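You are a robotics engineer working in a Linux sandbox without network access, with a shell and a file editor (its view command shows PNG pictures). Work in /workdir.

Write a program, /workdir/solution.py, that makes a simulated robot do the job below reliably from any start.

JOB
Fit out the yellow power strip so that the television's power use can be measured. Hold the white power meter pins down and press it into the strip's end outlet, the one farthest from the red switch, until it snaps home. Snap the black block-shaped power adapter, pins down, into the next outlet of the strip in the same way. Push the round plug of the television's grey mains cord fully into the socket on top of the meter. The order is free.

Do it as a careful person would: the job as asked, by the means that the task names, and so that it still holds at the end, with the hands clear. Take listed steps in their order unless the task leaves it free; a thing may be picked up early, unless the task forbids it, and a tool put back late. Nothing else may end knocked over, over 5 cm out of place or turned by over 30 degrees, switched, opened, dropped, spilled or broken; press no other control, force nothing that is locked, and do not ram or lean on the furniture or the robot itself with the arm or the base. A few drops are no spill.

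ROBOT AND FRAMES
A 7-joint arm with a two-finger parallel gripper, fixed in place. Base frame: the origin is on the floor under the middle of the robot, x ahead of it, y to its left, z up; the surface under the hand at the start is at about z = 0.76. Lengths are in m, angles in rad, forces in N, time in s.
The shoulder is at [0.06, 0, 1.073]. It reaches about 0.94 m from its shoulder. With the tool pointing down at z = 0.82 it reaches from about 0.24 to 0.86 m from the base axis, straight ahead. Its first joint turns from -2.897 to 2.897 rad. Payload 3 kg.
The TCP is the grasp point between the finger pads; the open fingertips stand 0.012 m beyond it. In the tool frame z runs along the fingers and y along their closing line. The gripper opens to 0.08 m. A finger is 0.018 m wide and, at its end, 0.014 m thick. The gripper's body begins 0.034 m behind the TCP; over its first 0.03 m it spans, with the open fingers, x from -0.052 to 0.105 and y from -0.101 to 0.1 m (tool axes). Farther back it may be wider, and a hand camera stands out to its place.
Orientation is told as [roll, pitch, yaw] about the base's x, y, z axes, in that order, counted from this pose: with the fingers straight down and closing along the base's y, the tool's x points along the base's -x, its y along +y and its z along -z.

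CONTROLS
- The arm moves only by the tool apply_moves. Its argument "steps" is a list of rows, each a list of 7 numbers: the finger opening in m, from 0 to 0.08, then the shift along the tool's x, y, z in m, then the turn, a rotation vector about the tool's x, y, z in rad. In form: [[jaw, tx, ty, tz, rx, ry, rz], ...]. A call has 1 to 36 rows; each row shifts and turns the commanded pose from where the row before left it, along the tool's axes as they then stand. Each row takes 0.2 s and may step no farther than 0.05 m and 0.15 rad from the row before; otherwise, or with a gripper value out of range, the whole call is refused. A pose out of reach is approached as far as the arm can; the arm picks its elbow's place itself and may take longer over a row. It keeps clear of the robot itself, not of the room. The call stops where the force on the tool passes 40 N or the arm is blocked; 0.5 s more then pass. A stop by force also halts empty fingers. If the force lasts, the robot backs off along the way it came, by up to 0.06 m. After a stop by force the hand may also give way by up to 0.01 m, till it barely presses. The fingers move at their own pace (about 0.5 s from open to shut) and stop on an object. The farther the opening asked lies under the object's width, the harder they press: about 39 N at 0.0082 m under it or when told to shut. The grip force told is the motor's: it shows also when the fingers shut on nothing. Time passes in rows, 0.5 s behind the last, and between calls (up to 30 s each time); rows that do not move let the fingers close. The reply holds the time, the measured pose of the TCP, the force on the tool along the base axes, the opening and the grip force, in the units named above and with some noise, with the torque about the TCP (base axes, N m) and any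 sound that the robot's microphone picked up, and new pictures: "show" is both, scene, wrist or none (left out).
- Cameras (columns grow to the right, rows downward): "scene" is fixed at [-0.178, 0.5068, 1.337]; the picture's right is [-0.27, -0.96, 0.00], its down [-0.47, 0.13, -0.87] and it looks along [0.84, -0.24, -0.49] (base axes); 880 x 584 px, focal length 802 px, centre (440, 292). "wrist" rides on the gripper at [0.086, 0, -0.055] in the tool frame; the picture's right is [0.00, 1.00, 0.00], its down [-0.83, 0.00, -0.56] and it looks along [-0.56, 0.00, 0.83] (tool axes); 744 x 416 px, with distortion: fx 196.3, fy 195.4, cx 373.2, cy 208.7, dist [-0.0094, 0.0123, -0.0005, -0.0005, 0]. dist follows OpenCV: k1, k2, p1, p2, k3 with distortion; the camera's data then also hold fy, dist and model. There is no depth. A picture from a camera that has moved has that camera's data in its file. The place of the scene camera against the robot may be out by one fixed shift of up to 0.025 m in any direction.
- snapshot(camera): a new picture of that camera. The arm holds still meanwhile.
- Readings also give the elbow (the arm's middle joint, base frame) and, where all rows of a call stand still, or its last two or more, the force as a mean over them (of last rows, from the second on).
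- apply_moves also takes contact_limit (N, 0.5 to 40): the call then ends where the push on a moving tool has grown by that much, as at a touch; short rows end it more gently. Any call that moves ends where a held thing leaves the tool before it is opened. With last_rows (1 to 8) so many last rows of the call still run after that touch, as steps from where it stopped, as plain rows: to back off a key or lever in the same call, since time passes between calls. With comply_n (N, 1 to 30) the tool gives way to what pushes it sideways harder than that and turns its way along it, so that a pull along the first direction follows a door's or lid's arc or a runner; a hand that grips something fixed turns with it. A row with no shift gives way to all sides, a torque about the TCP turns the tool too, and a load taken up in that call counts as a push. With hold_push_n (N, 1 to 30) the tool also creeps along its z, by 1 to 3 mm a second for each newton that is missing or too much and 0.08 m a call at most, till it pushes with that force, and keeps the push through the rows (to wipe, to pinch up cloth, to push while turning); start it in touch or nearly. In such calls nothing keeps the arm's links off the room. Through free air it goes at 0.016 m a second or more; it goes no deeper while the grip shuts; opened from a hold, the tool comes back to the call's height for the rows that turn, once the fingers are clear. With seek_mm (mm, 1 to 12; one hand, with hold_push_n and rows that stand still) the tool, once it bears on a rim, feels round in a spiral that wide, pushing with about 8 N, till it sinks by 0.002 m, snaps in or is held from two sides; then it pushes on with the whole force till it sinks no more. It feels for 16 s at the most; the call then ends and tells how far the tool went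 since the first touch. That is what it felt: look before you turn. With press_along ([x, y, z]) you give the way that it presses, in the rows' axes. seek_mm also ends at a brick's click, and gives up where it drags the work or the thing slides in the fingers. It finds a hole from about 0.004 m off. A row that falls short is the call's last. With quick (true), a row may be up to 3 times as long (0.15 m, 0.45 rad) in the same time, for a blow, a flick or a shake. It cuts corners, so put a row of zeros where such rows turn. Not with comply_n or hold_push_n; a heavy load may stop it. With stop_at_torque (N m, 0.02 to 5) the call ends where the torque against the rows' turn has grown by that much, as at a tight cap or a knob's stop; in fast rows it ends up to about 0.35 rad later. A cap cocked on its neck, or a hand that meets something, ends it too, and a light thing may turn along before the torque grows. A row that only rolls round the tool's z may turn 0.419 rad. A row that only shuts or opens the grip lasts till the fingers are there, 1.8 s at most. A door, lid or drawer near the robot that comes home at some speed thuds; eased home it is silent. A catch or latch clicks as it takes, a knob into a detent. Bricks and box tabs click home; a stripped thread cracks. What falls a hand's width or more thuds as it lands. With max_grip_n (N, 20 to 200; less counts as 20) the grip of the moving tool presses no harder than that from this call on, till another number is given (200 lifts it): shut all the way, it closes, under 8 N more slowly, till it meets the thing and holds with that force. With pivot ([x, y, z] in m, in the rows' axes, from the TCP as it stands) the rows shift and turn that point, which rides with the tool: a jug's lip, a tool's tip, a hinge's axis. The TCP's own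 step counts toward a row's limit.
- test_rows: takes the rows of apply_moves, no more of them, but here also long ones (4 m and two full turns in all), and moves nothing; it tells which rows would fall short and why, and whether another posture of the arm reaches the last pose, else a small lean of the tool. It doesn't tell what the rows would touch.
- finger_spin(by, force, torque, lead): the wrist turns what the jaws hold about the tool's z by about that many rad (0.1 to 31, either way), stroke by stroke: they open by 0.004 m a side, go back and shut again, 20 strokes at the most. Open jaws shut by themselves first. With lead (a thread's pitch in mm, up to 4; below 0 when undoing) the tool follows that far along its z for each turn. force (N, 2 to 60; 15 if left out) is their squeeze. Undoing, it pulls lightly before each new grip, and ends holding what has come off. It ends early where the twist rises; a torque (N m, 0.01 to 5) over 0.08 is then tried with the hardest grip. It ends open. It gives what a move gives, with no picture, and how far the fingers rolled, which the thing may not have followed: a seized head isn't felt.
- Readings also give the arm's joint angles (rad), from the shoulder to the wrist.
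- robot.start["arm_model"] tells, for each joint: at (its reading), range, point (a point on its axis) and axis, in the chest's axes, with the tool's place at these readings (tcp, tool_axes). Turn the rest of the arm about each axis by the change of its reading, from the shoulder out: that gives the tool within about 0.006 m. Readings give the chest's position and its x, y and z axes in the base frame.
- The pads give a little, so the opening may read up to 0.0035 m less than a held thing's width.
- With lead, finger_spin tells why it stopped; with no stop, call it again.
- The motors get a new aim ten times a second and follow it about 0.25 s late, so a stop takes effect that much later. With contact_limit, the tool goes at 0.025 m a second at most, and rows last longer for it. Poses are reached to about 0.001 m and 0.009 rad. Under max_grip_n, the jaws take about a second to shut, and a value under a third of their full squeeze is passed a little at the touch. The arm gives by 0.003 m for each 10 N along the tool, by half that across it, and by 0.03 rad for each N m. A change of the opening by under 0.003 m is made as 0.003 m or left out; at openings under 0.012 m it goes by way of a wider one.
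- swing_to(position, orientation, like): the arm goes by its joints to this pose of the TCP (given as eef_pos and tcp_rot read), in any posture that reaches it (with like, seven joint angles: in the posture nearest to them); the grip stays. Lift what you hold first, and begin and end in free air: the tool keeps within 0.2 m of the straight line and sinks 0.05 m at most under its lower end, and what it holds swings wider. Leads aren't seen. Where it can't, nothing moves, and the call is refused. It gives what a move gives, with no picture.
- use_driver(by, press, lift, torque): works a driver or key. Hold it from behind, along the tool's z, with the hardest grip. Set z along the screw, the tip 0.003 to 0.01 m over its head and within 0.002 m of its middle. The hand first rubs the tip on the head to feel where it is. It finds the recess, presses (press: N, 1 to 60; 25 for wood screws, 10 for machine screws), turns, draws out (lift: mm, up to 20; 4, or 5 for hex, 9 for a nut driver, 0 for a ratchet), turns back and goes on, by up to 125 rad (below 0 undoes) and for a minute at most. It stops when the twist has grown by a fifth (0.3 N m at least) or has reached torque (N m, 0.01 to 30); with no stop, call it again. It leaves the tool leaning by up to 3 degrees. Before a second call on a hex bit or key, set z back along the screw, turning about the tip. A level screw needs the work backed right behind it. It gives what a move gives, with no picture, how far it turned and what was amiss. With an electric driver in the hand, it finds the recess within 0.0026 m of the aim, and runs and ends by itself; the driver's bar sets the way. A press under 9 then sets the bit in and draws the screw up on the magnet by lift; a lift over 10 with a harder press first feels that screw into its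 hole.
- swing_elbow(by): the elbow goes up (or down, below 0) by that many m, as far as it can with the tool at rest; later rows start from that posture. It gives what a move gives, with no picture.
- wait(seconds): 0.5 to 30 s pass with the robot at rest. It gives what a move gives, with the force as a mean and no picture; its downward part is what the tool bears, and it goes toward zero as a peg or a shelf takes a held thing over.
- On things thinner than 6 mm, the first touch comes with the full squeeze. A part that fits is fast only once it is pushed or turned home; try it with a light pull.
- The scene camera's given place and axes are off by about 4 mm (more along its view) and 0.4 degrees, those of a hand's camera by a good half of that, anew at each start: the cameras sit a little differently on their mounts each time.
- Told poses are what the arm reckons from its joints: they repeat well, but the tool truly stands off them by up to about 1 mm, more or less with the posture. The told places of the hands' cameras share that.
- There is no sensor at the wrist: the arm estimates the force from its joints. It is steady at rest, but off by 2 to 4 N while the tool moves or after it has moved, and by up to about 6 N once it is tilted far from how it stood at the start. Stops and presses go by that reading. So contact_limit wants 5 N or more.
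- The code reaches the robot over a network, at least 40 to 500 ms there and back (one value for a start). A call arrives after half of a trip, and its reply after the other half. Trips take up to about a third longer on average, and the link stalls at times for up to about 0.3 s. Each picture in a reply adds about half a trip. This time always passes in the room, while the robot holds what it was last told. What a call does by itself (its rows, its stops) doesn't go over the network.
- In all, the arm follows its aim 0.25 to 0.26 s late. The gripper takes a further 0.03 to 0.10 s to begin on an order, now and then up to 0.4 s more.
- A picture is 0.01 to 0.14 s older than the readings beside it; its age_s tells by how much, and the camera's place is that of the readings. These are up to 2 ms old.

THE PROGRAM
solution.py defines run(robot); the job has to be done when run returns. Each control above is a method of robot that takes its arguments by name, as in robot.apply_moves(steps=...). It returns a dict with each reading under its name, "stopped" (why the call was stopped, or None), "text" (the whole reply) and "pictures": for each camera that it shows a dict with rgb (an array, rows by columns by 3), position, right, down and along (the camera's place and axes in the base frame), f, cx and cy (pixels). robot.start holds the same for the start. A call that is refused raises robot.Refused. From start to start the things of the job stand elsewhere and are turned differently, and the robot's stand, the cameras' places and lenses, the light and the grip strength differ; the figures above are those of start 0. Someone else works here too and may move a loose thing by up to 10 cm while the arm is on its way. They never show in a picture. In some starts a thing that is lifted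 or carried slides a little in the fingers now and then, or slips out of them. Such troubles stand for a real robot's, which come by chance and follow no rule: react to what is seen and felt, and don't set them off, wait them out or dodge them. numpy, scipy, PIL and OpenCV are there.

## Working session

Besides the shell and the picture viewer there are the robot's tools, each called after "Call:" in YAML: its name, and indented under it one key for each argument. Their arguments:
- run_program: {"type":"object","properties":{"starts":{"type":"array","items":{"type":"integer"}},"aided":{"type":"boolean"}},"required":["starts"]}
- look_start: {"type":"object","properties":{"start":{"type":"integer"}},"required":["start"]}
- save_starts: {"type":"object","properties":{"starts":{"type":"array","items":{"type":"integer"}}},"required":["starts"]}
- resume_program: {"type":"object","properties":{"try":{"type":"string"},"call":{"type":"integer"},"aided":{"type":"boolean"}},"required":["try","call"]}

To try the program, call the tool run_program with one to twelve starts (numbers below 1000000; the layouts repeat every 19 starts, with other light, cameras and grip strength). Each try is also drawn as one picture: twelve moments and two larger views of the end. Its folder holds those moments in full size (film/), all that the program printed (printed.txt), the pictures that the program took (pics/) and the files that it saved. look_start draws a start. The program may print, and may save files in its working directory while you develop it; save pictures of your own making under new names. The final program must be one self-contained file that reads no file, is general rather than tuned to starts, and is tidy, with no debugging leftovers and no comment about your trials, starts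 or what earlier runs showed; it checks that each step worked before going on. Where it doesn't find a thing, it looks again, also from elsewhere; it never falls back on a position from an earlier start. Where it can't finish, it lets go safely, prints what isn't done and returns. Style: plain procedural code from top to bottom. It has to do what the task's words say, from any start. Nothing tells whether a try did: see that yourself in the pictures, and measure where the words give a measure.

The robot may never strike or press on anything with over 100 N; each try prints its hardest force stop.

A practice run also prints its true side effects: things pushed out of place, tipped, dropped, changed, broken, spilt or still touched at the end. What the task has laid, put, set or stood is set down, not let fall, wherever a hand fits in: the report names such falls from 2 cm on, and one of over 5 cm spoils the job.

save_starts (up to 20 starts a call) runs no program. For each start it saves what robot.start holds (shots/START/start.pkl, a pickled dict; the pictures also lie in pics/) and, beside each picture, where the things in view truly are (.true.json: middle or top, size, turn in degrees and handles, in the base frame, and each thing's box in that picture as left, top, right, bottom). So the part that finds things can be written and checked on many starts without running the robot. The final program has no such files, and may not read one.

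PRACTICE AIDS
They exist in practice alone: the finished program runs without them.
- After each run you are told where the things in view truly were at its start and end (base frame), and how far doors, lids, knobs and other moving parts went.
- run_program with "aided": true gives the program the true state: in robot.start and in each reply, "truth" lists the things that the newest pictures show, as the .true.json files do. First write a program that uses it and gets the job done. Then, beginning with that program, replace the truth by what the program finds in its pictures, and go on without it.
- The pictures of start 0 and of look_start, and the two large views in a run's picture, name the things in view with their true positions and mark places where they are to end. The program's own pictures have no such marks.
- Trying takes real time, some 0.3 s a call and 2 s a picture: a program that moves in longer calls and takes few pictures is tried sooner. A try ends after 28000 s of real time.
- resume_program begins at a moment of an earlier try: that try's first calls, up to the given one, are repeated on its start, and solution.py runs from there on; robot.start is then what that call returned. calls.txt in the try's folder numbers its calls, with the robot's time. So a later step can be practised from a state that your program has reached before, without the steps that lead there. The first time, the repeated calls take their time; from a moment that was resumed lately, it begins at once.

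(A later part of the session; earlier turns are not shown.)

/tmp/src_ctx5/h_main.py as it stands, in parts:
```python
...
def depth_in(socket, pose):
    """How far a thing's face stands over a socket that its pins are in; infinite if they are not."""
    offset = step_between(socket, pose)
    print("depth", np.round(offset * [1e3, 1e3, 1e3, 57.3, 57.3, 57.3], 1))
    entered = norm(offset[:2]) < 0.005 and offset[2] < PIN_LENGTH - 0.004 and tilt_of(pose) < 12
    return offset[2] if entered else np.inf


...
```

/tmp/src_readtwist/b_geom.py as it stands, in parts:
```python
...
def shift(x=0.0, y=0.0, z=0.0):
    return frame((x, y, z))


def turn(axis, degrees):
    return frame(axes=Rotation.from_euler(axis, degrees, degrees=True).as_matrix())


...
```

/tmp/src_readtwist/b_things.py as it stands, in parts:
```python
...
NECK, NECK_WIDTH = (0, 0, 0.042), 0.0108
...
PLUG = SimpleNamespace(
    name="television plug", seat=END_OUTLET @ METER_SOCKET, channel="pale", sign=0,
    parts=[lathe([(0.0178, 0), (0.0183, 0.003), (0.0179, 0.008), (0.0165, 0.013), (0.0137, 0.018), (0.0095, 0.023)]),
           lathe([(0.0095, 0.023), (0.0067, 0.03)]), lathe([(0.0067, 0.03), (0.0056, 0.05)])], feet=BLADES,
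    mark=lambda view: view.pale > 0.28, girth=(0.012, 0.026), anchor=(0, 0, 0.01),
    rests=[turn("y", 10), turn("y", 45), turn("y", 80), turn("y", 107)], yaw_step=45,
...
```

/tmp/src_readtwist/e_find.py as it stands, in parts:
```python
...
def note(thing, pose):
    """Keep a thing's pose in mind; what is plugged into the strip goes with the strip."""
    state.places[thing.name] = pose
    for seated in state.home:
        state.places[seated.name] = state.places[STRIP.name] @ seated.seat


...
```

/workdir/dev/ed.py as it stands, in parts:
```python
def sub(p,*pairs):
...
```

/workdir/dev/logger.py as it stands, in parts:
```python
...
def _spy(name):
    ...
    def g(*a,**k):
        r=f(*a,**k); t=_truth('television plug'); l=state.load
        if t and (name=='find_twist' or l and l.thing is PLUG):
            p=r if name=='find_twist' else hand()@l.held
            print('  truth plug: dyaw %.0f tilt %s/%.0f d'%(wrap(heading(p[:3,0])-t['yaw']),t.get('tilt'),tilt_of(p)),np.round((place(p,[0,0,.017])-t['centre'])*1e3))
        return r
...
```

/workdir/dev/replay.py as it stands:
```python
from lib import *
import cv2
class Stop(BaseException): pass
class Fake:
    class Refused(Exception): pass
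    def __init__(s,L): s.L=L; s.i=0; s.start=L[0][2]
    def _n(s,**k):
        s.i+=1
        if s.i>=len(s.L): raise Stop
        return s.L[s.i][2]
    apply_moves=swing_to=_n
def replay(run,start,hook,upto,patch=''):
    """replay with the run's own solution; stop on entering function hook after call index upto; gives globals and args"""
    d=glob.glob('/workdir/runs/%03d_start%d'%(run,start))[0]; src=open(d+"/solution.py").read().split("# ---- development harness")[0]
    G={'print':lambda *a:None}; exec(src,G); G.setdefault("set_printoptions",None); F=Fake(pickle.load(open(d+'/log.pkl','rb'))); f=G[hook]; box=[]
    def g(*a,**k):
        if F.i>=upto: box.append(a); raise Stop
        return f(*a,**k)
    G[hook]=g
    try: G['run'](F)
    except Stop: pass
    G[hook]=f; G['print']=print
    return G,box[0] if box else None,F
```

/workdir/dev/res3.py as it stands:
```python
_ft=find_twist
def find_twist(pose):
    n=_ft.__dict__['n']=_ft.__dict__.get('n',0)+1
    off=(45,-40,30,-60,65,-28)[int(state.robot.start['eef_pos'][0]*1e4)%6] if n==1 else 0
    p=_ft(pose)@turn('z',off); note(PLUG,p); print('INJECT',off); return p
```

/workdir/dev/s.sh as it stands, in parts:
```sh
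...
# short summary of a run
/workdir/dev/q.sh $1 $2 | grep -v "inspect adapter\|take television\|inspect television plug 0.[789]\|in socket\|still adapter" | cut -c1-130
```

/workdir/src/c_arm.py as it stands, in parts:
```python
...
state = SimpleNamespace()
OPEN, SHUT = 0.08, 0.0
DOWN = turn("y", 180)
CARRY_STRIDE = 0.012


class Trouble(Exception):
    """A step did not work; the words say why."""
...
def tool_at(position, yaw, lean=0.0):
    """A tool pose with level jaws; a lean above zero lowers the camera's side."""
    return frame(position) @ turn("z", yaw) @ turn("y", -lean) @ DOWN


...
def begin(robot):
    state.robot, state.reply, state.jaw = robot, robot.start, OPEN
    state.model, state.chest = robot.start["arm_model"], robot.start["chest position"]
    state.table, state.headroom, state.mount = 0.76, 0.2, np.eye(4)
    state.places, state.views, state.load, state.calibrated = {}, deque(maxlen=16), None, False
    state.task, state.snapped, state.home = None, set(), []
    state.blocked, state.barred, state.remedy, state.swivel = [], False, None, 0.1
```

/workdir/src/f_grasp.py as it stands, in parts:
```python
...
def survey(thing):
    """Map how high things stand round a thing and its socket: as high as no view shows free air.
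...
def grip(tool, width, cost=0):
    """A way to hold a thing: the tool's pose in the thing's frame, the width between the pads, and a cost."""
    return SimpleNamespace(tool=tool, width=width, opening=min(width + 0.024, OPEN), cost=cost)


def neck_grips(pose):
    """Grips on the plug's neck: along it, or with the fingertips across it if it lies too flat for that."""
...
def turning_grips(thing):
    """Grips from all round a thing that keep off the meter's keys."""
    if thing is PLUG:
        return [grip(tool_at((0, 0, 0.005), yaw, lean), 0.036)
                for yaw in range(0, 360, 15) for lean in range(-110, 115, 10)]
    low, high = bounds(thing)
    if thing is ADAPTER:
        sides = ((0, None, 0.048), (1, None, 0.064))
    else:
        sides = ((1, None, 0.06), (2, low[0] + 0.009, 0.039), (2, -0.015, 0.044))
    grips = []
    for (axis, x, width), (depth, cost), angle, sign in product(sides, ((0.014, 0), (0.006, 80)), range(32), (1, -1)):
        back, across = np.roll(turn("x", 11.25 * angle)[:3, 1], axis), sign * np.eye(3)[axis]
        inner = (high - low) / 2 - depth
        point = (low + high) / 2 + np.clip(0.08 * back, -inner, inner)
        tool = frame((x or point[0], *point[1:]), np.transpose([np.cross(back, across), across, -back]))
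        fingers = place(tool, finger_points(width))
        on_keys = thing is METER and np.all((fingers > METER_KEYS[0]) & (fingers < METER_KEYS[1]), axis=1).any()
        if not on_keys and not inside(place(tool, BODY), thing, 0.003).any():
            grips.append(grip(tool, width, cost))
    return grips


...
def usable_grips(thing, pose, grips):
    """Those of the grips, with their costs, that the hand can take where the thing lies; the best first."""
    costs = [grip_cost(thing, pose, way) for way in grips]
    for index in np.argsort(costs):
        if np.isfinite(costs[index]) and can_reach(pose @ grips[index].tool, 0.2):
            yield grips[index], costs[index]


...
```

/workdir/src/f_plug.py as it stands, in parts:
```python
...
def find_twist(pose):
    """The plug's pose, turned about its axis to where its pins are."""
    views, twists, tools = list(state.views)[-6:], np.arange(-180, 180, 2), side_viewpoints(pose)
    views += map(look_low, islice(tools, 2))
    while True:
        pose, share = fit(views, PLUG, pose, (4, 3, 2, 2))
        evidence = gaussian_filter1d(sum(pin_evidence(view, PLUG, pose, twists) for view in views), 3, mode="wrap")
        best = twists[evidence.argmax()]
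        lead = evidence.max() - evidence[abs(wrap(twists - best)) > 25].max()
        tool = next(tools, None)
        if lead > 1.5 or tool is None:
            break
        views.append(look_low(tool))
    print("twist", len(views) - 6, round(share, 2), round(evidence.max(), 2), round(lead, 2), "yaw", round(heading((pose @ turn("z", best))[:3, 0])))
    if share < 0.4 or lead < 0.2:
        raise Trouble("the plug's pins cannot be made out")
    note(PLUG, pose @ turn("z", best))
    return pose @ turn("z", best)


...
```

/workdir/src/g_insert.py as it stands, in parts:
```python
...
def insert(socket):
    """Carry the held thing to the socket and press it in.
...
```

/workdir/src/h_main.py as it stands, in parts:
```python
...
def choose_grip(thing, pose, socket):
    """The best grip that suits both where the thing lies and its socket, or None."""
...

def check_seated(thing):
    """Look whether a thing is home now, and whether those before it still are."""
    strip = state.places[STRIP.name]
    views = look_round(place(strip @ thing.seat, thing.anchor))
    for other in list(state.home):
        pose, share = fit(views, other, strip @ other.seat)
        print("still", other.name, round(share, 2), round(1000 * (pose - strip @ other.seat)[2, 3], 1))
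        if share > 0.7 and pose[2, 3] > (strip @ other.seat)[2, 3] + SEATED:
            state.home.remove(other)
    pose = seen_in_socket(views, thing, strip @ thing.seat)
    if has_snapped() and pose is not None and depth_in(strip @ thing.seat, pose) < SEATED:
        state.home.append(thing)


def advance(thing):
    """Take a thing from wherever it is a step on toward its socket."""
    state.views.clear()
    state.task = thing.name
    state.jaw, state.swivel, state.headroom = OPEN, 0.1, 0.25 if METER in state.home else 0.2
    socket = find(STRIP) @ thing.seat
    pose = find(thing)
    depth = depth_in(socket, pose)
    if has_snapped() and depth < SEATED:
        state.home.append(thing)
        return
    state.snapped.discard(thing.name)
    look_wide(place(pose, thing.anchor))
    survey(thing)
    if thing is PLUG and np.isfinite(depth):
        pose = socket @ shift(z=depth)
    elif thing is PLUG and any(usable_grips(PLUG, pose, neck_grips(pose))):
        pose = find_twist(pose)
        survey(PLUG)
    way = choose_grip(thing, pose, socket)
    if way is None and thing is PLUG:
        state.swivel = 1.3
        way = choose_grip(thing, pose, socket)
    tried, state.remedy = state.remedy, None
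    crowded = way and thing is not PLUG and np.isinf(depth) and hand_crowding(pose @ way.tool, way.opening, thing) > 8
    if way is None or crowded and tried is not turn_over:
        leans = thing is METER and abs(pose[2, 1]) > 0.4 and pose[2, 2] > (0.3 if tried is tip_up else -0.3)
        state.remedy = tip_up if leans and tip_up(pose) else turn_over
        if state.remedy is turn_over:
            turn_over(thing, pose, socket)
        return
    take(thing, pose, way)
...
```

```bash
cd /workdir; grep -n '##' runs/054_start2017/moves.txt | cut -c1-170 | sed -n 40,140p; python3 dev/t65.py 2>&1 | tail -40
```

```text
171:   ## transport [59, 59, 60, 61]
174:   ## held 0.91 [-0.2  0.3  0.  -0.1 -0.1  0. ]
175:   ## transport [61, 64, 62, 62, 57]
178:   ## held 0.93 [ 0.   0.1 -0.1  0.1  0.1 -0.1]
180:   ## unmoved 1.0 [-0.  1. -1. -4.  3. -2.]
181:   ## socket 6 [-0.7 -1.1  0.   0.   0.   0.1]
183:   ## held 0.92 [ 0.2 -0.2  0.1  0.   0.2 -0.1]
189:   ## touch 16.5
191:   ## seek [ 0.9  1.   1.9 -0.5  0.4  0.1]  it sank and bears again, or is held from t
194:   ## press 32 snap 0.7 [-7.5, -11.7, 26.8]
216:   ## still adapter 0.79 -0.1
217:   ## in socket power meter 0.94
218:   ## depth [ 2.3  0.6  1.2 -1.2 -0.7  0.1]
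219:   ## depth [ 2.3  0.6  1.2 -1.2 -0.7  0.1]
254:   ## in socket television plug 0.6
255:   ## depth [ 280.2 -118.6  -63.4  -38.9    7.8  160. ]
256:   ## inspect television plug 0.8 [0.773 0.249 0.784] 0 0.0
257:   ## depth [ 277.7 -117.8  -63.1   -0.3    0.3   73.7]
294:   ## twist 5 0.54 1.83 0.33 yaw 108
295:   ## INJECT 30
296:   ##   truth plug: dyaw 30 tilt 0/0 d [-1. -1. -2.]
297:   ## take television plug yaw -92.0 lean 0 theta 0 crowd 1
302:   ## unmoved 0.69 [ -0.   0.  -0. -20.   4.  -0.]
305:   ## unmoved 0.67 [  1.  -1.  -0. -16.   5.   1.]
307:   ## transport [0, 10, 10, 10, 10, 10, 10, 10, 10, 10, 10, 10]
310:   ## held 0.86 [-0.1  0.1 -0.2 -1.  -3.6  0.4]
311:   ##   truth plug: dyaw 30 tilt 2/4 d [-1. -1. -2.]
312:   ## transport [9, 10, 10, 10, 10, 10, 10, 10, 10, 10, 10, 10]
315:   ## held 0.86 [-0.1  0.1  0.   0.4 -0.7  0.1]
316:   ##   truth plug: dyaw 29 tilt 2/5 d [-1. -1. -2.]
317:   ## transport [9, 10, 12, 12, 12, 12, 12, 12, 12, 12, 12, 12]
319:   ## Starting afresh: the television plug is not between the fingers.
354:   ## in socket television plug 0.15
355:   ## depth [ 147.  -110.6  -56.3   -1.1    8.7  -71.3]
356:   ## inspect television plug 0.63 [0.695 0.466 0.78 ] 64 0.001
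369:   ## in socket television plug 0.78
370:   ## depth [ 91.5  17.9 -62.3 -36.5  59.5  55.4]
371:   ## inspect television plug 0.78 [0.697 0.468 0.779] 67 0.0
372:   ## depth [ 91.5  17.9 -62.3 -36.5  59.5  55.4]
380:   ## shove 0 -121
381:   ## shove 45 -76
382:   ## shove -45 -166
383:   ## shove 90 -31
384:   ## shove -90 149
385:   ## Starting afresh: there is no way to take hold of the television plug.
420:   ## in socket television plug 0.74
421:   ## depth [ 91.6  17.5 -62.3 -37.2  59.4  53.9]
422:   ## inspect television plug 0.76 [0.697 0.468 0.779] 64 0.0
423:   ## depth [ 91.7  17.8 -62.7 -44.5  47.9  34.6]
431:   ## shove 0 -153
432:   ## shove 45 -108
433:   ## shove -45 162
434:   ## shove 90 -63
435:   ## shove -90 117
436:   ## Starting afresh: there is no way to take hold of the television plug.
471:   ## in socket television plug 0.79
472:   ## depth [ 91.6  17.8 -62.3 -46.3  49.7  35.6]
473:   ## inspect television plug 0.79 [0.697 0.467 0.779] 67 0.0
474:   ## depth [ 91.6  17.8 -62.3 -46.3  49.7  35.6]
482:   ## shove 0 -153
483:   ## shove 45 -108
484:   ## shove -45 162
485:   ## shove 90 -63
486:   ## shove -90 117
487:   ## Starting afresh: there is no way to take hold of the television plug.
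522:   ## in socket television plug 0.76
523:   ## depth [ 91.4  17.8 -62.4 -45.8  50.6  36.2]
524:   ## inspect television plug 0.76 [0.697 0.468 0.779] 67 0.0
525:   ## depth [ 91.4  17.8 -62.4 -45.8  50.6  36.2]
533:   ## shove 0 -153
534:   ## shove 45 -108
535:   ## shove -45 162
536:   ## shove 90 -63
537:   ## shove -90 117
538:   ## Starting afresh: there is no way to take hold of the television plug.
573:   ## in socket television plug 0.76
574:   ## depth [ 91.5  17.7 -62.3 -48.   48.7  32.4]
575:   ## inspect television plug 0.76 [0.697 0.468 0.779] 67 0.0
576:   ## depth [ 91.5  17.7 -62.3 -48.   48.7  32.4]
584:   ## shove 0 -153
585:   ## shove 45 -108
586:   ## shove -45 162
587:   ## shove 90 -63
588:   ## shove -90 117
589:   ## Starting afresh: there is no way to take hold of the television plug.
624:   ## in socket television plug 0.79
625:   ## depth [ 91.6  17.9 -62.5 -46.9  48.5  34. ]
626:   ## inspect television plug 0.79 [0.697 0.468 0.779] 66 0.0
627:   ## depth [ 91.6  17.9 -62.5 -46.9  48.5  34. ]
635:   ## shove 0 -153
636:   ## shove 45 -108
637:   ## shove -45 162
638:   ## shove 90 -63
639:   ## shove -90 117
640:   ## Starting afresh: there is no way to take hold of the television plug.
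675:   ## in socket television plug 0.76
676:   ## depth [ 91.3  17.6 -62.4 -45.7  50.7  36.6]
677:   ## inspect television plug 0.76 [0.697 0.468 0.779] 67 0.0
678:   ## depth [ 91.3  17.6 -62.4 -45.7  50.7  36.6]
686:   ## shove 0 -153
687:   ## shove 45 -108
False neck 0 []
False turn 0 []
False
True neck 0 []
True turn 0 []
False
[0.6889 0.463  0.7752] [0.7914 0.4662 0.3954]
neck 74 39 7 -0.0037 True False False
neck 81 33 13 0.006 False False False
neck 94 46 1 -0.0161 True False False
neck 102 27 19 0.0095 False False False
neck 134 53 -6 -0.0266 True False False
neck 145 23 25 0.0137 False False False
neck 189 60 -13 -0.0371 False False False
neck 196 22 30 0.0185 False False False
turn 1 7 30 0.0056 True False False
turn 6 3 30 0.0061 True True True
turn 6 21 22 -0.0057 True False False
turn 8 17 30 0.0043 False False False
turn 10 15 24 -0.0044 True False False
turn 12 29 21 -0.0065 False False False
turn 15 13 30 0.0047 True True True
turn 15 14 36 -0.0041 True True True
0 [(36, 0, 0), (181, 0, 0), (345, 0, 0), (1, 0, 1)]
30 [(109, 1, 0), (160, 0, 0), (237, 0, 0), (93, 1, 1)]
60 [(141, 1, 0), (143, 1, 0), (148, 1, 0), (143, 1, 1)]
90 [(99, 0, 0), (52, 1, 0), (54, 1, 0), (197, 0, 0)]
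120 [(155, 0, 0), (30, 0, 1), (15, 1, 1), (272, 0, 0)]
150 [(187, 0, 0), (26, 0, 1), (22, 1, 1), (230, 0, 0)]
180 [(98, 0, 0), (9, 0, 1), (4, 1, 1), (286, 0, 0)]
210 [(130, 1, 0), (93, 1, 1), (91, 1, 1), (261, 0, 0)]
240 [(146, 1, 0), (143, 1, 1), (155, 1, 1), (183, 1, 0)]
270 [(88, 0, 0), (171, 0, 0), (259, 0, 0), (52, 1, 0)]
300 [(18, 1, 0), (169, 0, 0), (339, 0, 0), (31, 1, 1)]
330 [(4, 1, 0), (177, 0, 0), (313, 0, 0), (138, 1, 1)]
```

View /workdir/runs/054_start2017/film.png

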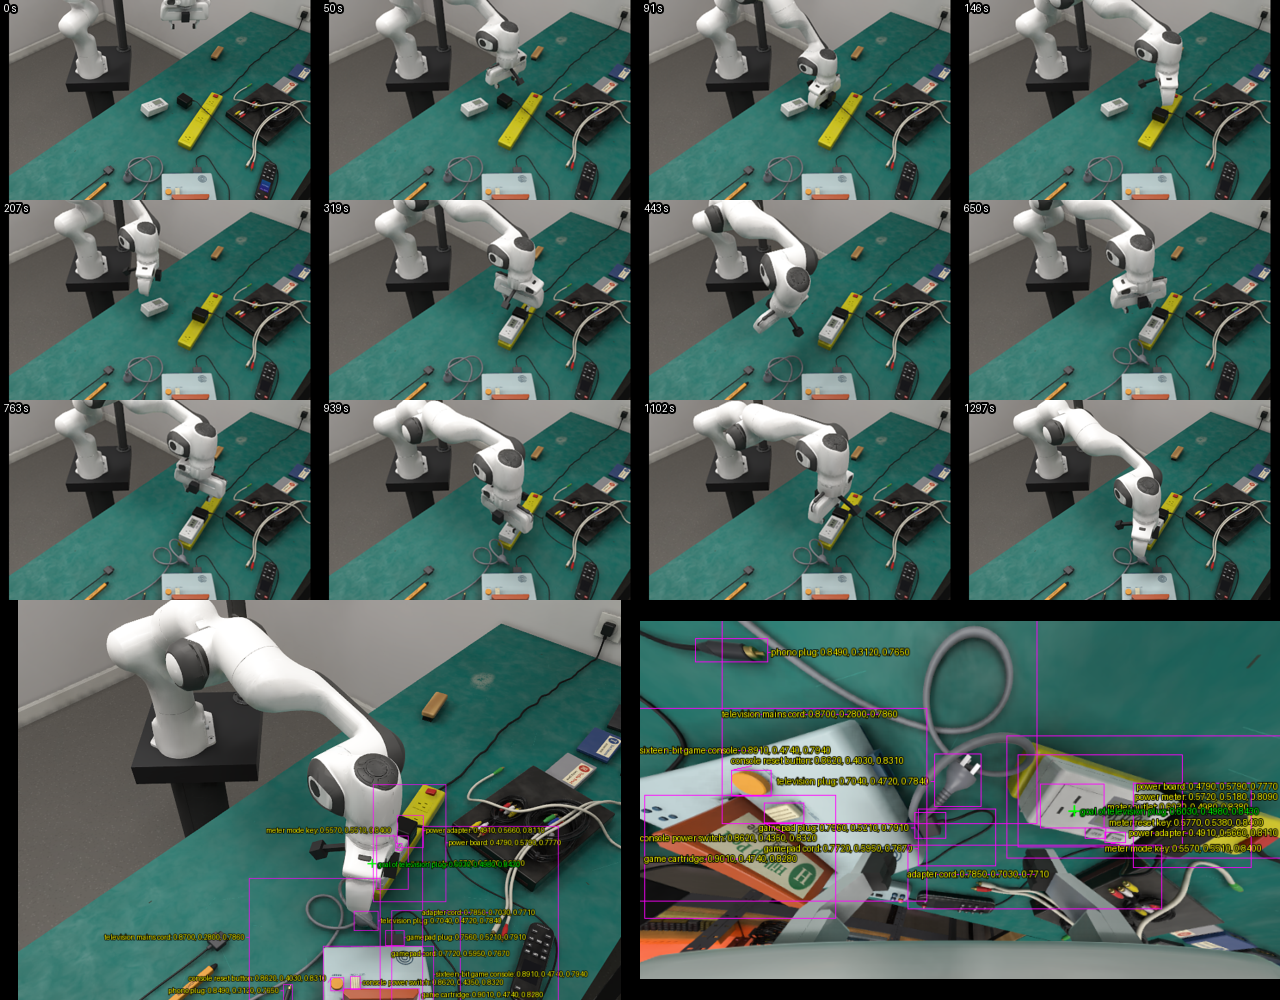

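```bash
cd /workdir; cat > /tmp/e.py <<'E'
import sys; sys.path.insert(0,'/workdir/dev')
from ed import sub
sub('/workdir/src/f_grasp.py',
('''        return [grip(tool_at((0, 0, 0.005), yaw, lean), 0.036)
                for yaw in range(0, 360, 15) for lean in range(-110, 115, 10)]
''','''        holds = (((0, 0, 0.005), 0.036, 15, 0), (NECK, NECK_WIDTH, 180, 300))
        return [grip(tool_at(point, yaw, lean), width, cost) for point, width, yaw_step, cost in holds
                for yaw in range(0, 360, yaw_step) for lean in range(-110, 115, 10)]
'''))
E
cat dev/ed.py; python3 /tmp/e.py; python3 dev/t65.py 2>&1 | head -8; sed -n 312,324p runs/054_start2017/moves.txt | cut -c1-220
```

```text
def sub(p,*pairs):
    p='/workdir/src/'+p; s=open(p).read()
    for a,b in pairs:
        if isinstance(a,tuple):
            i=s.index(a[0]); j=s.index(a[1],i) if a[1] else len(s); s=s[:i]+b+s[j:]
        else:
            assert a in s,a; s=s.replace(a,b)
    open(p,'w').write(s)
False neck 0 []
False turn 0 []
False
True neck 0 []
True turn 0 []
False
[0.6889 0.463  0.7752] [0.7914 0.4662 0.3954]
neck 74 39 7 -0.0037 True False False
   ## transport [9, 10, 10, 10, 10, 10, 10, 10, 10, 10, 10, 10]
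246 transport<approach<insert<advance<plug_in {'contact_limit': 12} n11 | t477 p[0.7741, 0.2487, 0.8263] r[  0.6   0.7 -13.2] F[1.4, 0.1, -1.4] op0.0125 q[ 0.18  0.98  0.22  1.21 -0.21  0.98  0.65]  
247 look<transport<approach<insert {'show': 'wrist'} n1 | t478 p[0.7739, 0.249, 0.826] r[  0.6   0.7 -13.2] F[1.2, 0.1, -1.4] op0.0125 q[ 0.18  0.98  0.22  1.21 -0.21  0.98  0.66]  
   ## held 0.86 [-0.1  0.1  0.   0.4 -0.7  0.1]
   ##   truth plug: dyaw 29 tilt 2/5 d [-1. -1. -2.]
   ## transport [9, 10, 12, 12, 12, 12, 12, 12, 12, 12, 12, 12]
248 transport<approach<insert<advance<plug_in {'contact_limit': 12} n11 | t484 p[0.6768, 0.3199, 0.8291] r[ 2.1 -0.2 25.8] F[1.6, 0.2, 0.2] op0.0 q[ 0.13  0.8   0.4   1.6  -0.34  0.81  0.21] stopped in row 11: the held t
   ## Starting afresh: the television plug is not between the fingers.
249 set_jaw<put_back<plug_in {} n4 | t486 p[0.6769, 0.3199, 0.8292] r[ 2.1 -0.3 25.8] F[1.6, 0.1, 0.2] op0.035 q[ 0.13  0.8   0.4   1.6  -0.34  0.82  0.21]  
250 move<put_back<plug_in {} n4 | t487 p[0.678, 0.3177, 0.8988] r[ 2.1 -0.3 25.8] F[2.0, -0.9, -0.7] op0.035 q[ 0.11  0.68  0.44  1.6  -0.29  0.92  0.18]  
251 move<travel<look<inspect_strip<inspect_strip {} n3 | t488 p[0.678, 0.3173, 1.0084] r[ 2.2 -0.2 25.7] F[1.3, -0.1, -1.2] op0.0799 q[ 0.09  0.55  0.47  1.52 -0.22  1.13  0.15]  
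252 travel<look<inspect_strip<inspect_strip<inspect<find {} n0 | t493 p[0.4997, 0.5633, 1.0085] r[   0.3   20.  -141.5] F[1.9, 0.2, 0.9] op0.0799 q[ 0.89  0.41  0.03  1.77 -0.17  0.62 -2.78]  
253 move<travel<look<inspect_strip<inspect_strip {} n2 | t494 p[0.499, 0.5628, 0.9541] r[  -0.2   20.3 -141.7] F[0.9, 0.4, 0.0] op0.0799 q[ 0.89  0.48  0.03  1.81 -0.19  0.5  -2.75]  Traceback (most recent call last):
  File "/tmp/e.py", line 3, in <module>
    sub('/workdir/src/f_grasp.py',
    ~~~^^^^^^^^^^^^^^^^^^^^^^^^^^^
    ('''        return [grip(tool_at((0, 0, 0.005), yaw, lean), 0.036)
    ^^^^^^^^^^^^^^^^^^^^^^^^^^^^^^^^^^^^^^^^^^^^^^^^^^^^^^^^^^^^^^^^^^
    ...<3 lines>...
                    for yaw in range(0, 360, yaw_step) for lean in range(-110, 115, 10)]
                    ^^^^^^^^^^^^^^^^^^^^^^^^^^^^^^^^^^^^^^^^^^^^^^^^^^^^^^^^^^^^^^^^^^^^
    '''))
    ^^^^^
  File "/workdir/dev/ed.py", line 2, in sub
    p='/workdir/src/'+p; s=open(p).read()
                           ~~~~^^^
FileNotFoundError: [Errno 2] No such file or directory: '/workdir/src//workdir/src/f_grasp.py'
```

```bash
cd /workdir; sed -i "s#/workdir/src/f_grasp.py#f_grasp.py#" /tmp/e.py; python3 /tmp/e.py; python3 dev/t65.py 2>&1 | head -7; python3 dev/mkres.py 54 2017 250 400; dev/build.sh dev/res.py; cat dev/r.sh dev/s.sh
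```

```text
False neck 0 []
False turn 0 []
False
True neck 0 []
True turn 4 [(319, 23, np.int64(1)), (325, 13, np.int64(4)), (349, 23, np.int64(5)), (490, 13, np.int64(28))]
False
[0.6889 0.463  0.7752] [0.7914 0.4662 0.3954]
#!/bin/bash
# twist reading summary
for d in /workdir/runs/$1_start*; do echo "== $(basename $d)"; grep "##" $d/moves.txt | awk '/INJECT/{p=1} p' | awk '/truth plug/{t=$0; next} /stood|stand|afresh|putting|INJECT|NOT|snap|Error/{print} /read /{n++; if(n%5==1)s=""; s=s" "$3"("$4")"; if(n%5==0)print "   read"s, $7, t} /seek/{print "   seek", t}' | sed 's/ *## */ /g; s/truth plug: //' | cut -c1-150; done
#!/bin/bash
# short summary of a run
/workdir/dev/q.sh $1 $2 | grep -v "inspect adapter\|take television\|inspect television plug 0.[789]\|in socket\|still adapter" | cut -c1-130
```

Call:
resume_program:
  try: "054_start2017"
  call: 250
  aided: true

```text
start 2017: the program ran to its end; ended at 1161 s after 313 calls; force stops 0; side effects: none; picture: runs/055_start2017/film.png
truly, at the start (base frame, m): second board outlet middle [0.493, 0.57, 0.794], turned -33.0 degrees; right board outlet middle [0.6, 0.5, 0.794], turned -33.0 degrees; television plug middle [0.774, 0.25, 0.793], turned 108.0 degrees; meter outlet middle [0.427, 0.337, 0.82], turned -52.0 degrees; power adapter middle [0.379, 0.506, 0.791], turned -45.0 degrees; meter mode key middle [0.402, 0.4, 0.804], slid to -0.0 (shut 0.0, open 0.001); meter reset key middle [0.416, 0.382, 0.81], slid to -0.0 (shut 0.0, open 0.001); power board switch middle [0.347, 0.664, 0.796], turned to 12.0 degrees (shut -12.0, open 12.0); power meter middle [0.409, 0.359, 0.782], turned -52.0 degrees; power board middle [0.478, 0.579, 0.777], turned -33.0 degrees
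truly, at the end (base frame, m): television plug middle [0.751, 0.393, 0.793], turned -166.0 degrees; meter outlet middle [0.603, 0.498, 0.838], turned -33.0 degrees; meter reset key middle [0.577, 0.538, 0.84], slid to -0.0 (shut 0.0, open 0.001); meter mode key middle [0.557, 0.551, 0.84], slid to -0.0 (shut 0.0, open 0.001); gamepad plug middle [0.756, 0.521, 0.791], turned -91.0 degrees; power meter middle [0.572, 0.518, 0.809], turned -33.0 degrees; console power switch middle [0.862, 0.435, 0.832], slid to 0.012 (shut 0.0, open 0.012); console reset button middle [0.862, 0.403, 0.831], slid to -0.0 (shut 0.0, open 0.003); gamepad cord middle [0.772, 0.595, 0.767]; game cartridge middle [0.901, 0.474, 0.828], turned -91.0 degrees; power adapter middle [0.491, 0.566, 0.811], turned -33.0 degrees; sixteen-bit game console middle [0.891, 0.474, 0.794], turned -91.0 degrees; adapter cord middle [0.785, 0.703, 0.771]; phono plug middle [0.718, 0.736, 0.765], turned -37.0 degrees; power board middle [0.479, 0.579, 0.777], turned -33.0 degrees; phono plug middle [0.731, 0.75, 0.765], turned -27.0 degrees
truly, parts that move: meter mode key slides from 0 (shut) to 1 (open) mm: -0 at the start, -0 to -0 on the way, -0 at the end; meter reset key slides from 0 (shut) to 1 (open) mm: -0 at the start, -0 to -0 on the way, -0 at the end; power board switch turns from -12 (shut) to 12 (open) degrees: 12 at the start, 12 to 12 on the way, 12 at the end; console power switch slides from 0 (shut) to 12 (open) mm: 12 at the start, 12 to 12 on the way, 12 at the end; console reset button slides from 0 (shut) to 3 (open) mm: -0 at the start, -0 to -0 on the way, -0 at the end; television remote source key slides from 0 (shut) to 1 (open) mm: -0 at the start, -0 to -0 on the way, -0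 at the end; television remote power key slides from 0 (shut) to 1 (open) mm: -0 at the start, -0 to -0 on the way, -0 at the end
```

```bash
cd /workdir; grep '##' runs/055_start2017/moves.txt | grep -v 'transport\|depth\|in socket' | cut -c1-150
```

```text
   ## inspect television plug 0.77 [0.748 0.39  0.785] 15 -0.002
   ## twist 4 0.58 2.28 0.16 yaw 87
   ## Starting afresh: the plug's pins cannot be made out.
   ## inspect television plug 0.78 [0.748 0.39  0.785] 15 -0.002
   ## twist 4 0.57 2.17 0.08 yaw -166
   ## Starting afresh: the plug's pins cannot be made out.
   ## inspect television plug 0.79 [0.748 0.39  0.785] 15 -0.002
   ## twist 4 0.6 2.15 0.06 yaw -164
   ## Starting afresh: the plug's pins cannot be made out.
   ## inspect television plug 0.78 [0.748 0.39  0.785] 15 -0.002
   ## twist 4 0.52 2.21 0.02 yaw 85
   ## Starting afresh: the plug's pins cannot be made out.
   ## inspect television plug 0.78 [0.748 0.39  0.785] 15 -0.002
   ## twist 4 0.54 2.27 0.04 yaw 119
   ## Starting afresh: the plug's pins cannot be made out.
   ## DONE 2
```

View /workdir/runs/055_start2017/film.png

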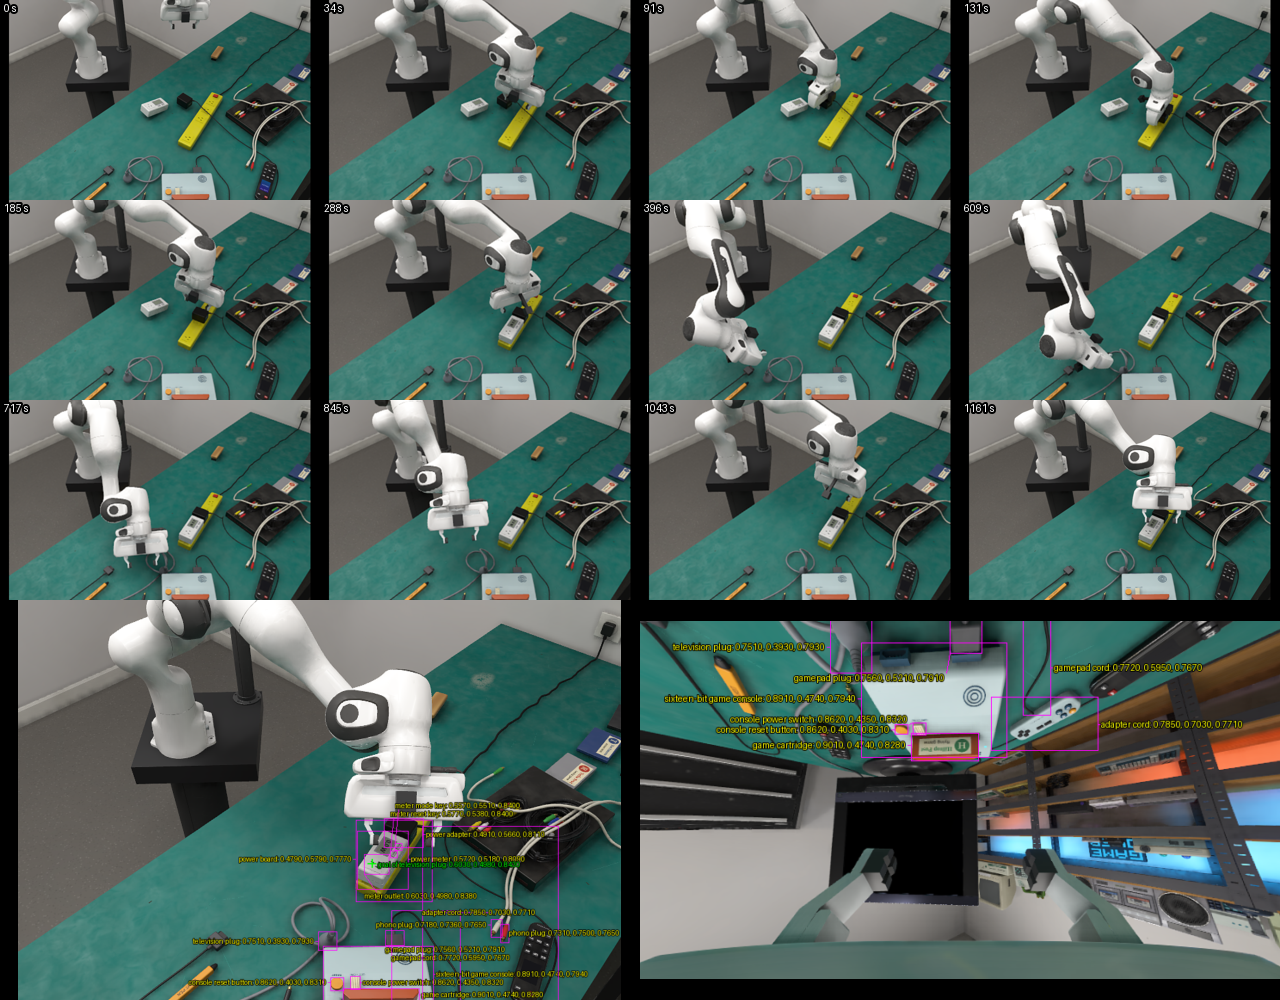

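```bash
cd /workdir; for d in runs/04[3-9]_* runs/05*; do grep -H '## twist\|pins cannot' $d/moves.txt $d/printed.txt 2>/dev/null; done | sed 's#runs/##; s#/moves.txt: *###' | awk '{print}' | awk '$6<0.9 || /cannot/' | cut -c1-100; grep -c '' runs/05[01]*/printed.txt | head -3
```

```text
044_start136## twist 5 0.6 2.53 0.43 yaw 108
044_start141## twist 5 0.76 3.03 0.64 yaw 79
044_start142## twist 6 0.75 3.69 0.57 yaw -103
045_start151## twist 7 0.69 2.1 0.5 yaw 143
047_start1903## twist 4 0.66 1.39 0.33 yaw 109
047_start1905## twist 7 0.58 3.4 0.41 yaw 169
047_start1908## twist 6 0.71 2.94 0.82 yaw 77
047_start1909## twist 6 0.73 3.11 0.38 yaw -101
048_start1910## twist 7 0.73 3.82 0.88 yaw -151
048_start1911## twist 7 0.69 3.34 0.75 yaw -105
048_start1912## twist 7 0.67 3.34 0.82 yaw 102
048_start1914## twist 7 0.71 3.4 0.74 yaw 122
048_start1915## twist 7 0.7 3.5 0.73 yaw 60
052_start2017## twist 5 0.47 2.83 0.65 yaw 108
052_start2017## twist 6 0.43 1.86 0.69 yaw 58
054_start2003## twist 5 0.73 2.72 0.83 yaw 78
054_start2013## twist 7 0.7 2.79 0.52 yaw 142
054_start2017## twist 5 0.54 1.83 0.33 yaw 108
055_start2017## twist 4 0.58 2.28 0.16 yaw 87
055_start2017## Starting afresh: the plug's pins cannot be made out.
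055_start2017## twist 4 0.57 2.17 0.08 yaw -166
055_start2017## Starting afresh: the plug's pins cannot be made out.
055_start2017## twist 4 0.6 2.15 0.06 yaw -164
055_start2017## Starting afresh: the plug's pins cannot be made out.
055_start2017## twist 4 0.52 2.21 0.02 yaw 85
055_start2017## Starting afresh: the plug's pins cannot be made out.
055_start2017## twist 4 0.54 2.27 0.04 yaw 119
055_start2017## Starting afresh: the plug's pins cannot be made out.
runs/050_start2000/printed.txt:4
runs/050_start2001/printed.txt:3
runs/050_start2002/printed.txt:3
```

```bash
cd /workdir; cat > /tmp/e.py <<'E'
import sys; sys.path.insert(0,'/workdir/dev')
from ed import sub
sub('f_grasp.py',
('''        holds = (((0, 0, 0.005), 0.036, 15, 0), (NECK, NECK_WIDTH, 180, 300))
        return [grip(tool_at(point, yaw, lean), width, cost) for point, width, yaw_step, cost in holds
                for yaw in range(0, 360, yaw_step) for lean in range(-110, 115, 10)]
''','''        return [grip(tool_at(point, yaw, lean), width, cost)
                for point, width, cost in (((0, 0, 0.005), 0.036, 0), (NECK, NECK_WIDTH, 300))
                for yaw in range(0, 360, 15) for lean in range(-110, 115, 10)]
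'''))
sub('f_plug.py',
('''    """The plug's pose, turned about its axis to where its pins are."""
''','''    """The plug's pose, turned about its axis to where its pins are; None if they cannot be made out."""
'''),
('''    if share < 0.4 or lead < 0.2:
        raise Trouble("the plug's pins cannot be made out")
    note(PLUG, pose @ turn("z", best))
    return pose @ turn("z", best)
''','''    return pose @ turn("z", best) if share > 0.4 and lead > 0.2 else None
'''))
sub('h_main.py',
('''def check_seated(thing):
''','''def choose_plug_grip(pose, socket):
    """The plug's pose with its twist and the best grip for it, or None for the grip if it has to be moved first."""
    depth = depth_in(socket, pose)
    twisted = socket @ shift(z=depth) if np.isfinite(depth) else None
    if twisted is None and any(usable_grips(PLUG, pose, neck_grips(pose))):
        twisted = find_twist(pose)
        survey(PLUG)
    way = None if twisted is None else choose_grip(PLUG, twisted, socket)
    if way is None:
        state.swivel = 1.3
        way = None if twisted is None else choose_grip(PLUG, twisted, socket)
    return (pose, None) if way is None else (twisted, way)


def check_seated(thing):
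'''),
('''    if thing is PLUG and np.isfinite(depth):
        pose = socket @ shift(z=depth)
    elif thing is PLUG and any(usable_grips(PLUG, pose, neck_grips(pose))):
        pose = find_twist(pose)
        survey(PLUG)
    way = choose_grip(thing, pose, socket)
    if way is None and thing is PLUG:
        state.swivel = 1.3
        way = choose_grip(thing, pose, socket)
''','''    pose, way = choose_plug_grip(pose, socket) if thing is PLUG else (pose, choose_grip(thing, pose, socket))
'''))
E
python3 /tmp/e.py; grep -n "places\[PLUG\|places\[(thing or PLUG\|places\[other" src/*.py | cut -c1-160
```

```text
src/f_grasp.py:23:    return any(inside(place(inv(state.places[other.name]), points), other, 0.003).any()
src/f_grasp.py:38:    state.ground = grid(shift(*state.places[(thing or PLUG).name][:2, 3], state.table), 0.5, GRAIN)
src/f_grasp.py:47:        shape = place(state.places[other.name], np.vstack(other.parts + other.feet))
```

```bash
cd /workdir; cat > /tmp/e.py <<'E'
import sys; sys.path.insert(0,'/workdir/dev')
from ed import sub
sub('f_plug.py',
('''    return pose @ turn("z", best) if share''','''    note(PLUG, pose @ turn("z", best))
    return pose @ turn("z", best) if share'''))
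sub('h_main.py',
(('def choose_plug_grip','def check_seated'),'''def choose_plug_grip(pose, socket):
    """The plug's pose with its twist, and the best grip for it; the grip is None if it has to be moved first."""
    depth, twisted = depth_in(socket, pose), None
    if np.isfinite(depth):
        twisted = socket @ shift(z=depth)
    elif any(usable_grips(PLUG, pose, neck_grips(pose))):
        twisted = find_twist(pose)
        survey(PLUG)
    for swivel in (ELBOW_UP, ELBOW_ASIDE):
        state.swivel = swivel
        way = None if twisted is None else choose_grip(PLUG, twisted, socket)
        if way is not None:
            return twisted, way
    return pose, None


'''),
('state.jaw, state.swivel, state.headroom = OPEN, 0.1,','state.jaw, state.swivel, state.headroom = OPEN, ELBOW_UP,'))
sub('c_arm.py',
('CARRY_STRIDE = 0.012\n','CARRY_STRIDE = 0.012\nELBOW_UP, ELBOW_ASIDE = 0.1, 1.3  # how far the third joint may turn, in rad\n'),
('[], False, None, 0.1','[], False, None, ELBOW_UP'))
sub('../dev/logger.py',("if t and (name=='find_twist' or l and l.thing is PLUG):","if t and r is not None and (name=='find_twist' or l and l.thing is PLUG):"))
sub('../dev/res3.py',("p=_ft(pose)@turn('z',off);","p=_ft(pose)\n    if p is None: return None\n    p=p@turn('z',off);"))
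E
python3 /tmp/e.py; dev/build.sh dev/res.py; grep -n '^1 \|^2 ' runs/055_start2017/moves.txt | cut -c1-100; sed -n '250,253p' runs/055_start2017/calls.txt
```

```text
1:1 move<travel<look<inspect_strip<inspect_strip {} n3 | t488 p[0.678, 0.3171, 1.0105] r[ 2.2 -0.2 2
2:2 travel<look<inspect_strip<inspect_strip<inspect<find {} n0 | t493 p[0.5001, 0.5653, 1.0105] r[  
250 487.1 s apply_moves
251 488.4 s apply_moves
252 493.3 s swing_to
253 494.5 s apply_moves
```

Call:
resume_program:
  try: "054_start2017"
  call: 250
  aided: true

```text
start 2017: the program ran to its end; ended at 1040 s after 270 calls; force stops 0; side effects: none; picture: runs/056_start2017/film.png
truly, at the start (base frame, m): second board outlet middle [0.493, 0.57, 0.794], turned -33.0 degrees; right board outlet middle [0.6, 0.5, 0.794], turned -33.0 degrees; television plug middle [0.774, 0.25, 0.793], turned 108.0 degrees; meter outlet middle [0.427, 0.337, 0.82], turned -52.0 degrees; power adapter middle [0.379, 0.506, 0.791], turned -45.0 degrees; meter mode key middle [0.402, 0.4, 0.804], slid to -0.0 (shut 0.0, open 0.001); meter reset key middle [0.416, 0.382, 0.81], slid to -0.0 (shut 0.0, open 0.001); power board switch middle [0.347, 0.664, 0.796], turned to 12.0 degrees (shut -12.0, open 12.0); power meter middle [0.409, 0.359, 0.782], turned -52.0 degrees; power board middle [0.478, 0.579, 0.777], turned -33.0 degrees
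truly, at the end (base frame, m): television plug middle [0.759, 0.402, 0.791], turned -171.0 degrees; meter outlet middle [0.603, 0.498, 0.838], turned -33.0 degrees; console reset button middle [0.868, 0.402, 0.831], slid to -0.0 (shut 0.0, open 0.003); console power switch middle [0.868, 0.434, 0.832], slid to 0.012 (shut 0.0, open 0.012); game cartridge middle [0.906, 0.474, 0.828], turned -90.0 degrees; gamepad plug middle [0.76, 0.519, 0.791], turned -90.0 degrees; sixteen-bit game console middle [0.896, 0.474, 0.794], turned -90.0 degrees; phono plug middle [0.849, 0.312, 0.765], turned 164.0 degrees; television mains cord middle [0.888, 0.248, 0.784]; gamepad cord middle [0.773, 0.594, 0.767]; meter reset key middle [0.577, 0.538, 0.84], slid to -0.0 (shut 0.0, open 0.001); power meter middle [0.572, 0.518, 0.809], turned -33.0 degrees; black lead middle [0.96, 0.3, 0.762]; meter mode key middle [0.557, 0.551, 0.84], slid to -0.0 (shut 0.0, open 0.001); light pen plug middle [0.732, 0.168, 0.767], turned 45.0 degrees; console av plug middle [1.031, 0.434, 0.79], turned -90.0 degrees
truly, parts that move: meter mode key slides from 0 (shut) to 1 (open) mm: -0 at the start, -0 to -0 on the way, -0 at the end; meter reset key slides from 0 (shut) to 1 (open) mm: -0 at the start, -0 to -0 on the way, -0 at the end; power board switch turns from -12 (shut) to 12 (open) degrees: 12 at the start, 12 to 12 on the way, 12 at the end; console reset button slides from 0 (shut) to 3 (open) mm: -0 at the start, -0 to -0 on the way, -0 at the end; console power switch slides from 0 (shut) to 12 (open) mm: 12 at the start, 12 to 12 on the way, 12 at the end; television remote source key slides from 0 (shut) to 1 (open) mm: -0 at the start, -0 to -0 on the way, -0 at the end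; television remote power key slides from 0 (shut) to 1 (open) mm: -0 at the start, -0 to -0 on the way, -0 at the end; television remote two key slides from 0 (shut) to 1 (open) mm: -0 at the start, -0 to -0 on the way, -0 at the end
```

```bash
cd /workdir; grep '##' runs/056_start2017/moves.txt | grep -v 'transport\|depth\|in socket' | cut -c1-150; grep stopped runs/056_start2017/moves.txt | cut -c1-260
```

```text
   ## inspect television plug 0.72 [0.748 0.399 0.785] 23 -0.002
   ## twist 4 0.54 2.38 0.17 yaw -167
   ## turn over 647 23 -> 20 [0.534 0.357 0.76 ] lean 40
   ## take television plug yaw -138.0 lean 37 theta 60 crowd 51
   ## unmoved 0.76 [ 1.  1.  0. -3.  9. -3.]
   ## Starting afresh: the hand met something on its way to the television plug.
   ## inspect television plug 0.76 [0.751 0.4   0.784] 30 -0.002
   ## twist 4 0.57 3.88 0.08 yaw -3
   ## turn over 1171 30 -> 0 [0.541 0.367 0.76 ] lean 50
   ## take television plug yaw 25.0 lean 22 theta 50 crowd 54
   ## unmoved 0.69 [ 1.  0. -1. -3.  1. -9.]
   ## Starting afresh: the hand met something on its way to the television plug.
   ## inspect television plug 0.74 [0.753 0.401 0.783] 34 -0.005
   ## turn over 1243 34 -> 20 [0.539 0.368 0.76 ] lean 50
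   ## take television plug yaw -145.0 lean 36 theta 70 crowd 53
   ## unmoved 0.52 [ 1.  1. -0.  1.  2.  1.]
   ## Starting afresh: the hand met something on its way to the television plug.
   ## inspect television plug 0.74 [0.753 0.401 0.784] 35 -0.002
   ## turn over 1403 35 -> 20 [0.543 0.363 0.76 ] lean 43
   ## take television plug yaw 13.0 lean 33 theta 60 crowd 69
   ## unmoved 0.63 [  1.  -1.   0.   5. -15. -13.]
   ## Starting afresh: the hand met something on its way to the television plug.
   ## inspect television plug 0.73 [0.753 0.4   0.784] 33 -0.004
   ## turn over 1323 33 -> 0 [0.539 0.368 0.76 ] lean 60
   ## take television plug yaw -139.0 lean 29 theta 60 crowd 68
   ## unmoved 0.72 [ 1.  1.  0.  0. -1. -4.]
   ## Starting afresh: the hand met something on its way to the television plug.
   ## DONE 2
69 move<take<turn_over<advance<plug_in {'contact_limit': 10} n2 | t642 p[0.7461, 0.3974, 0.8218] r[   0.1   36.4 -138. ] F[0.9, 0.1, 0.7] op0.0598 q[ 0.26  0.97  0.28  1.55 -0.25  0.04 -3.27] stopped in row 2: the force on the tool changed by as much as was as
137 move<take<turn_over<advance<plug_in {'contact_limit': 10} n2 | t782 p[0.7629, 0.4103, 0.8244] r[ -7.9 -21.   26.1] F[2.1, 0.9, 1.8] op0.035 q[ 0.57  1.02 -0.04  1.24 -0.27  0.55  0.33] stopped in row 2: the force on the tool changed by as much as was asked
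181 move<take<turn_over<advance<plug_in {'contact_limit': 10} n2 | t867 p[0.7503, 0.3987, 0.8206] r[   0.1   36.1 -145.1] F[0.8, 0.5, 1.3] op0.0601 q[ 0.44  0.95  0.1   1.54  0.01  0.03 -3.28] stopped in row 2: the force on the tool changed by as much as was a
225 move<take<turn_over<advance<plug_in {'contact_limit': 10} n2 | t953 p[0.767, 0.4162, 0.8283] r[-18.5 -28.2  17.4] F[-0.8, 0.4, 3.1] op0.0352 q[ 0.65  1.06 -0.11  1.16 -0.62  0.65  0.84] stopped in row 2: the force on the tool changed by as much as was aske
269 move<take<turn_over<advance<plug_in {'contact_limit': 10} n2 | t1038 p[0.7714, 0.4064, 0.8592] r[  -9.5   27.6 -141.1] F[1.2, 0.3, 2.2] op0.0352 q[ 0.18  1.01  0.43  1.31 -0.11  0.46 -3.42] stopped in row 1: the force on the tool changed by as much as was 
```

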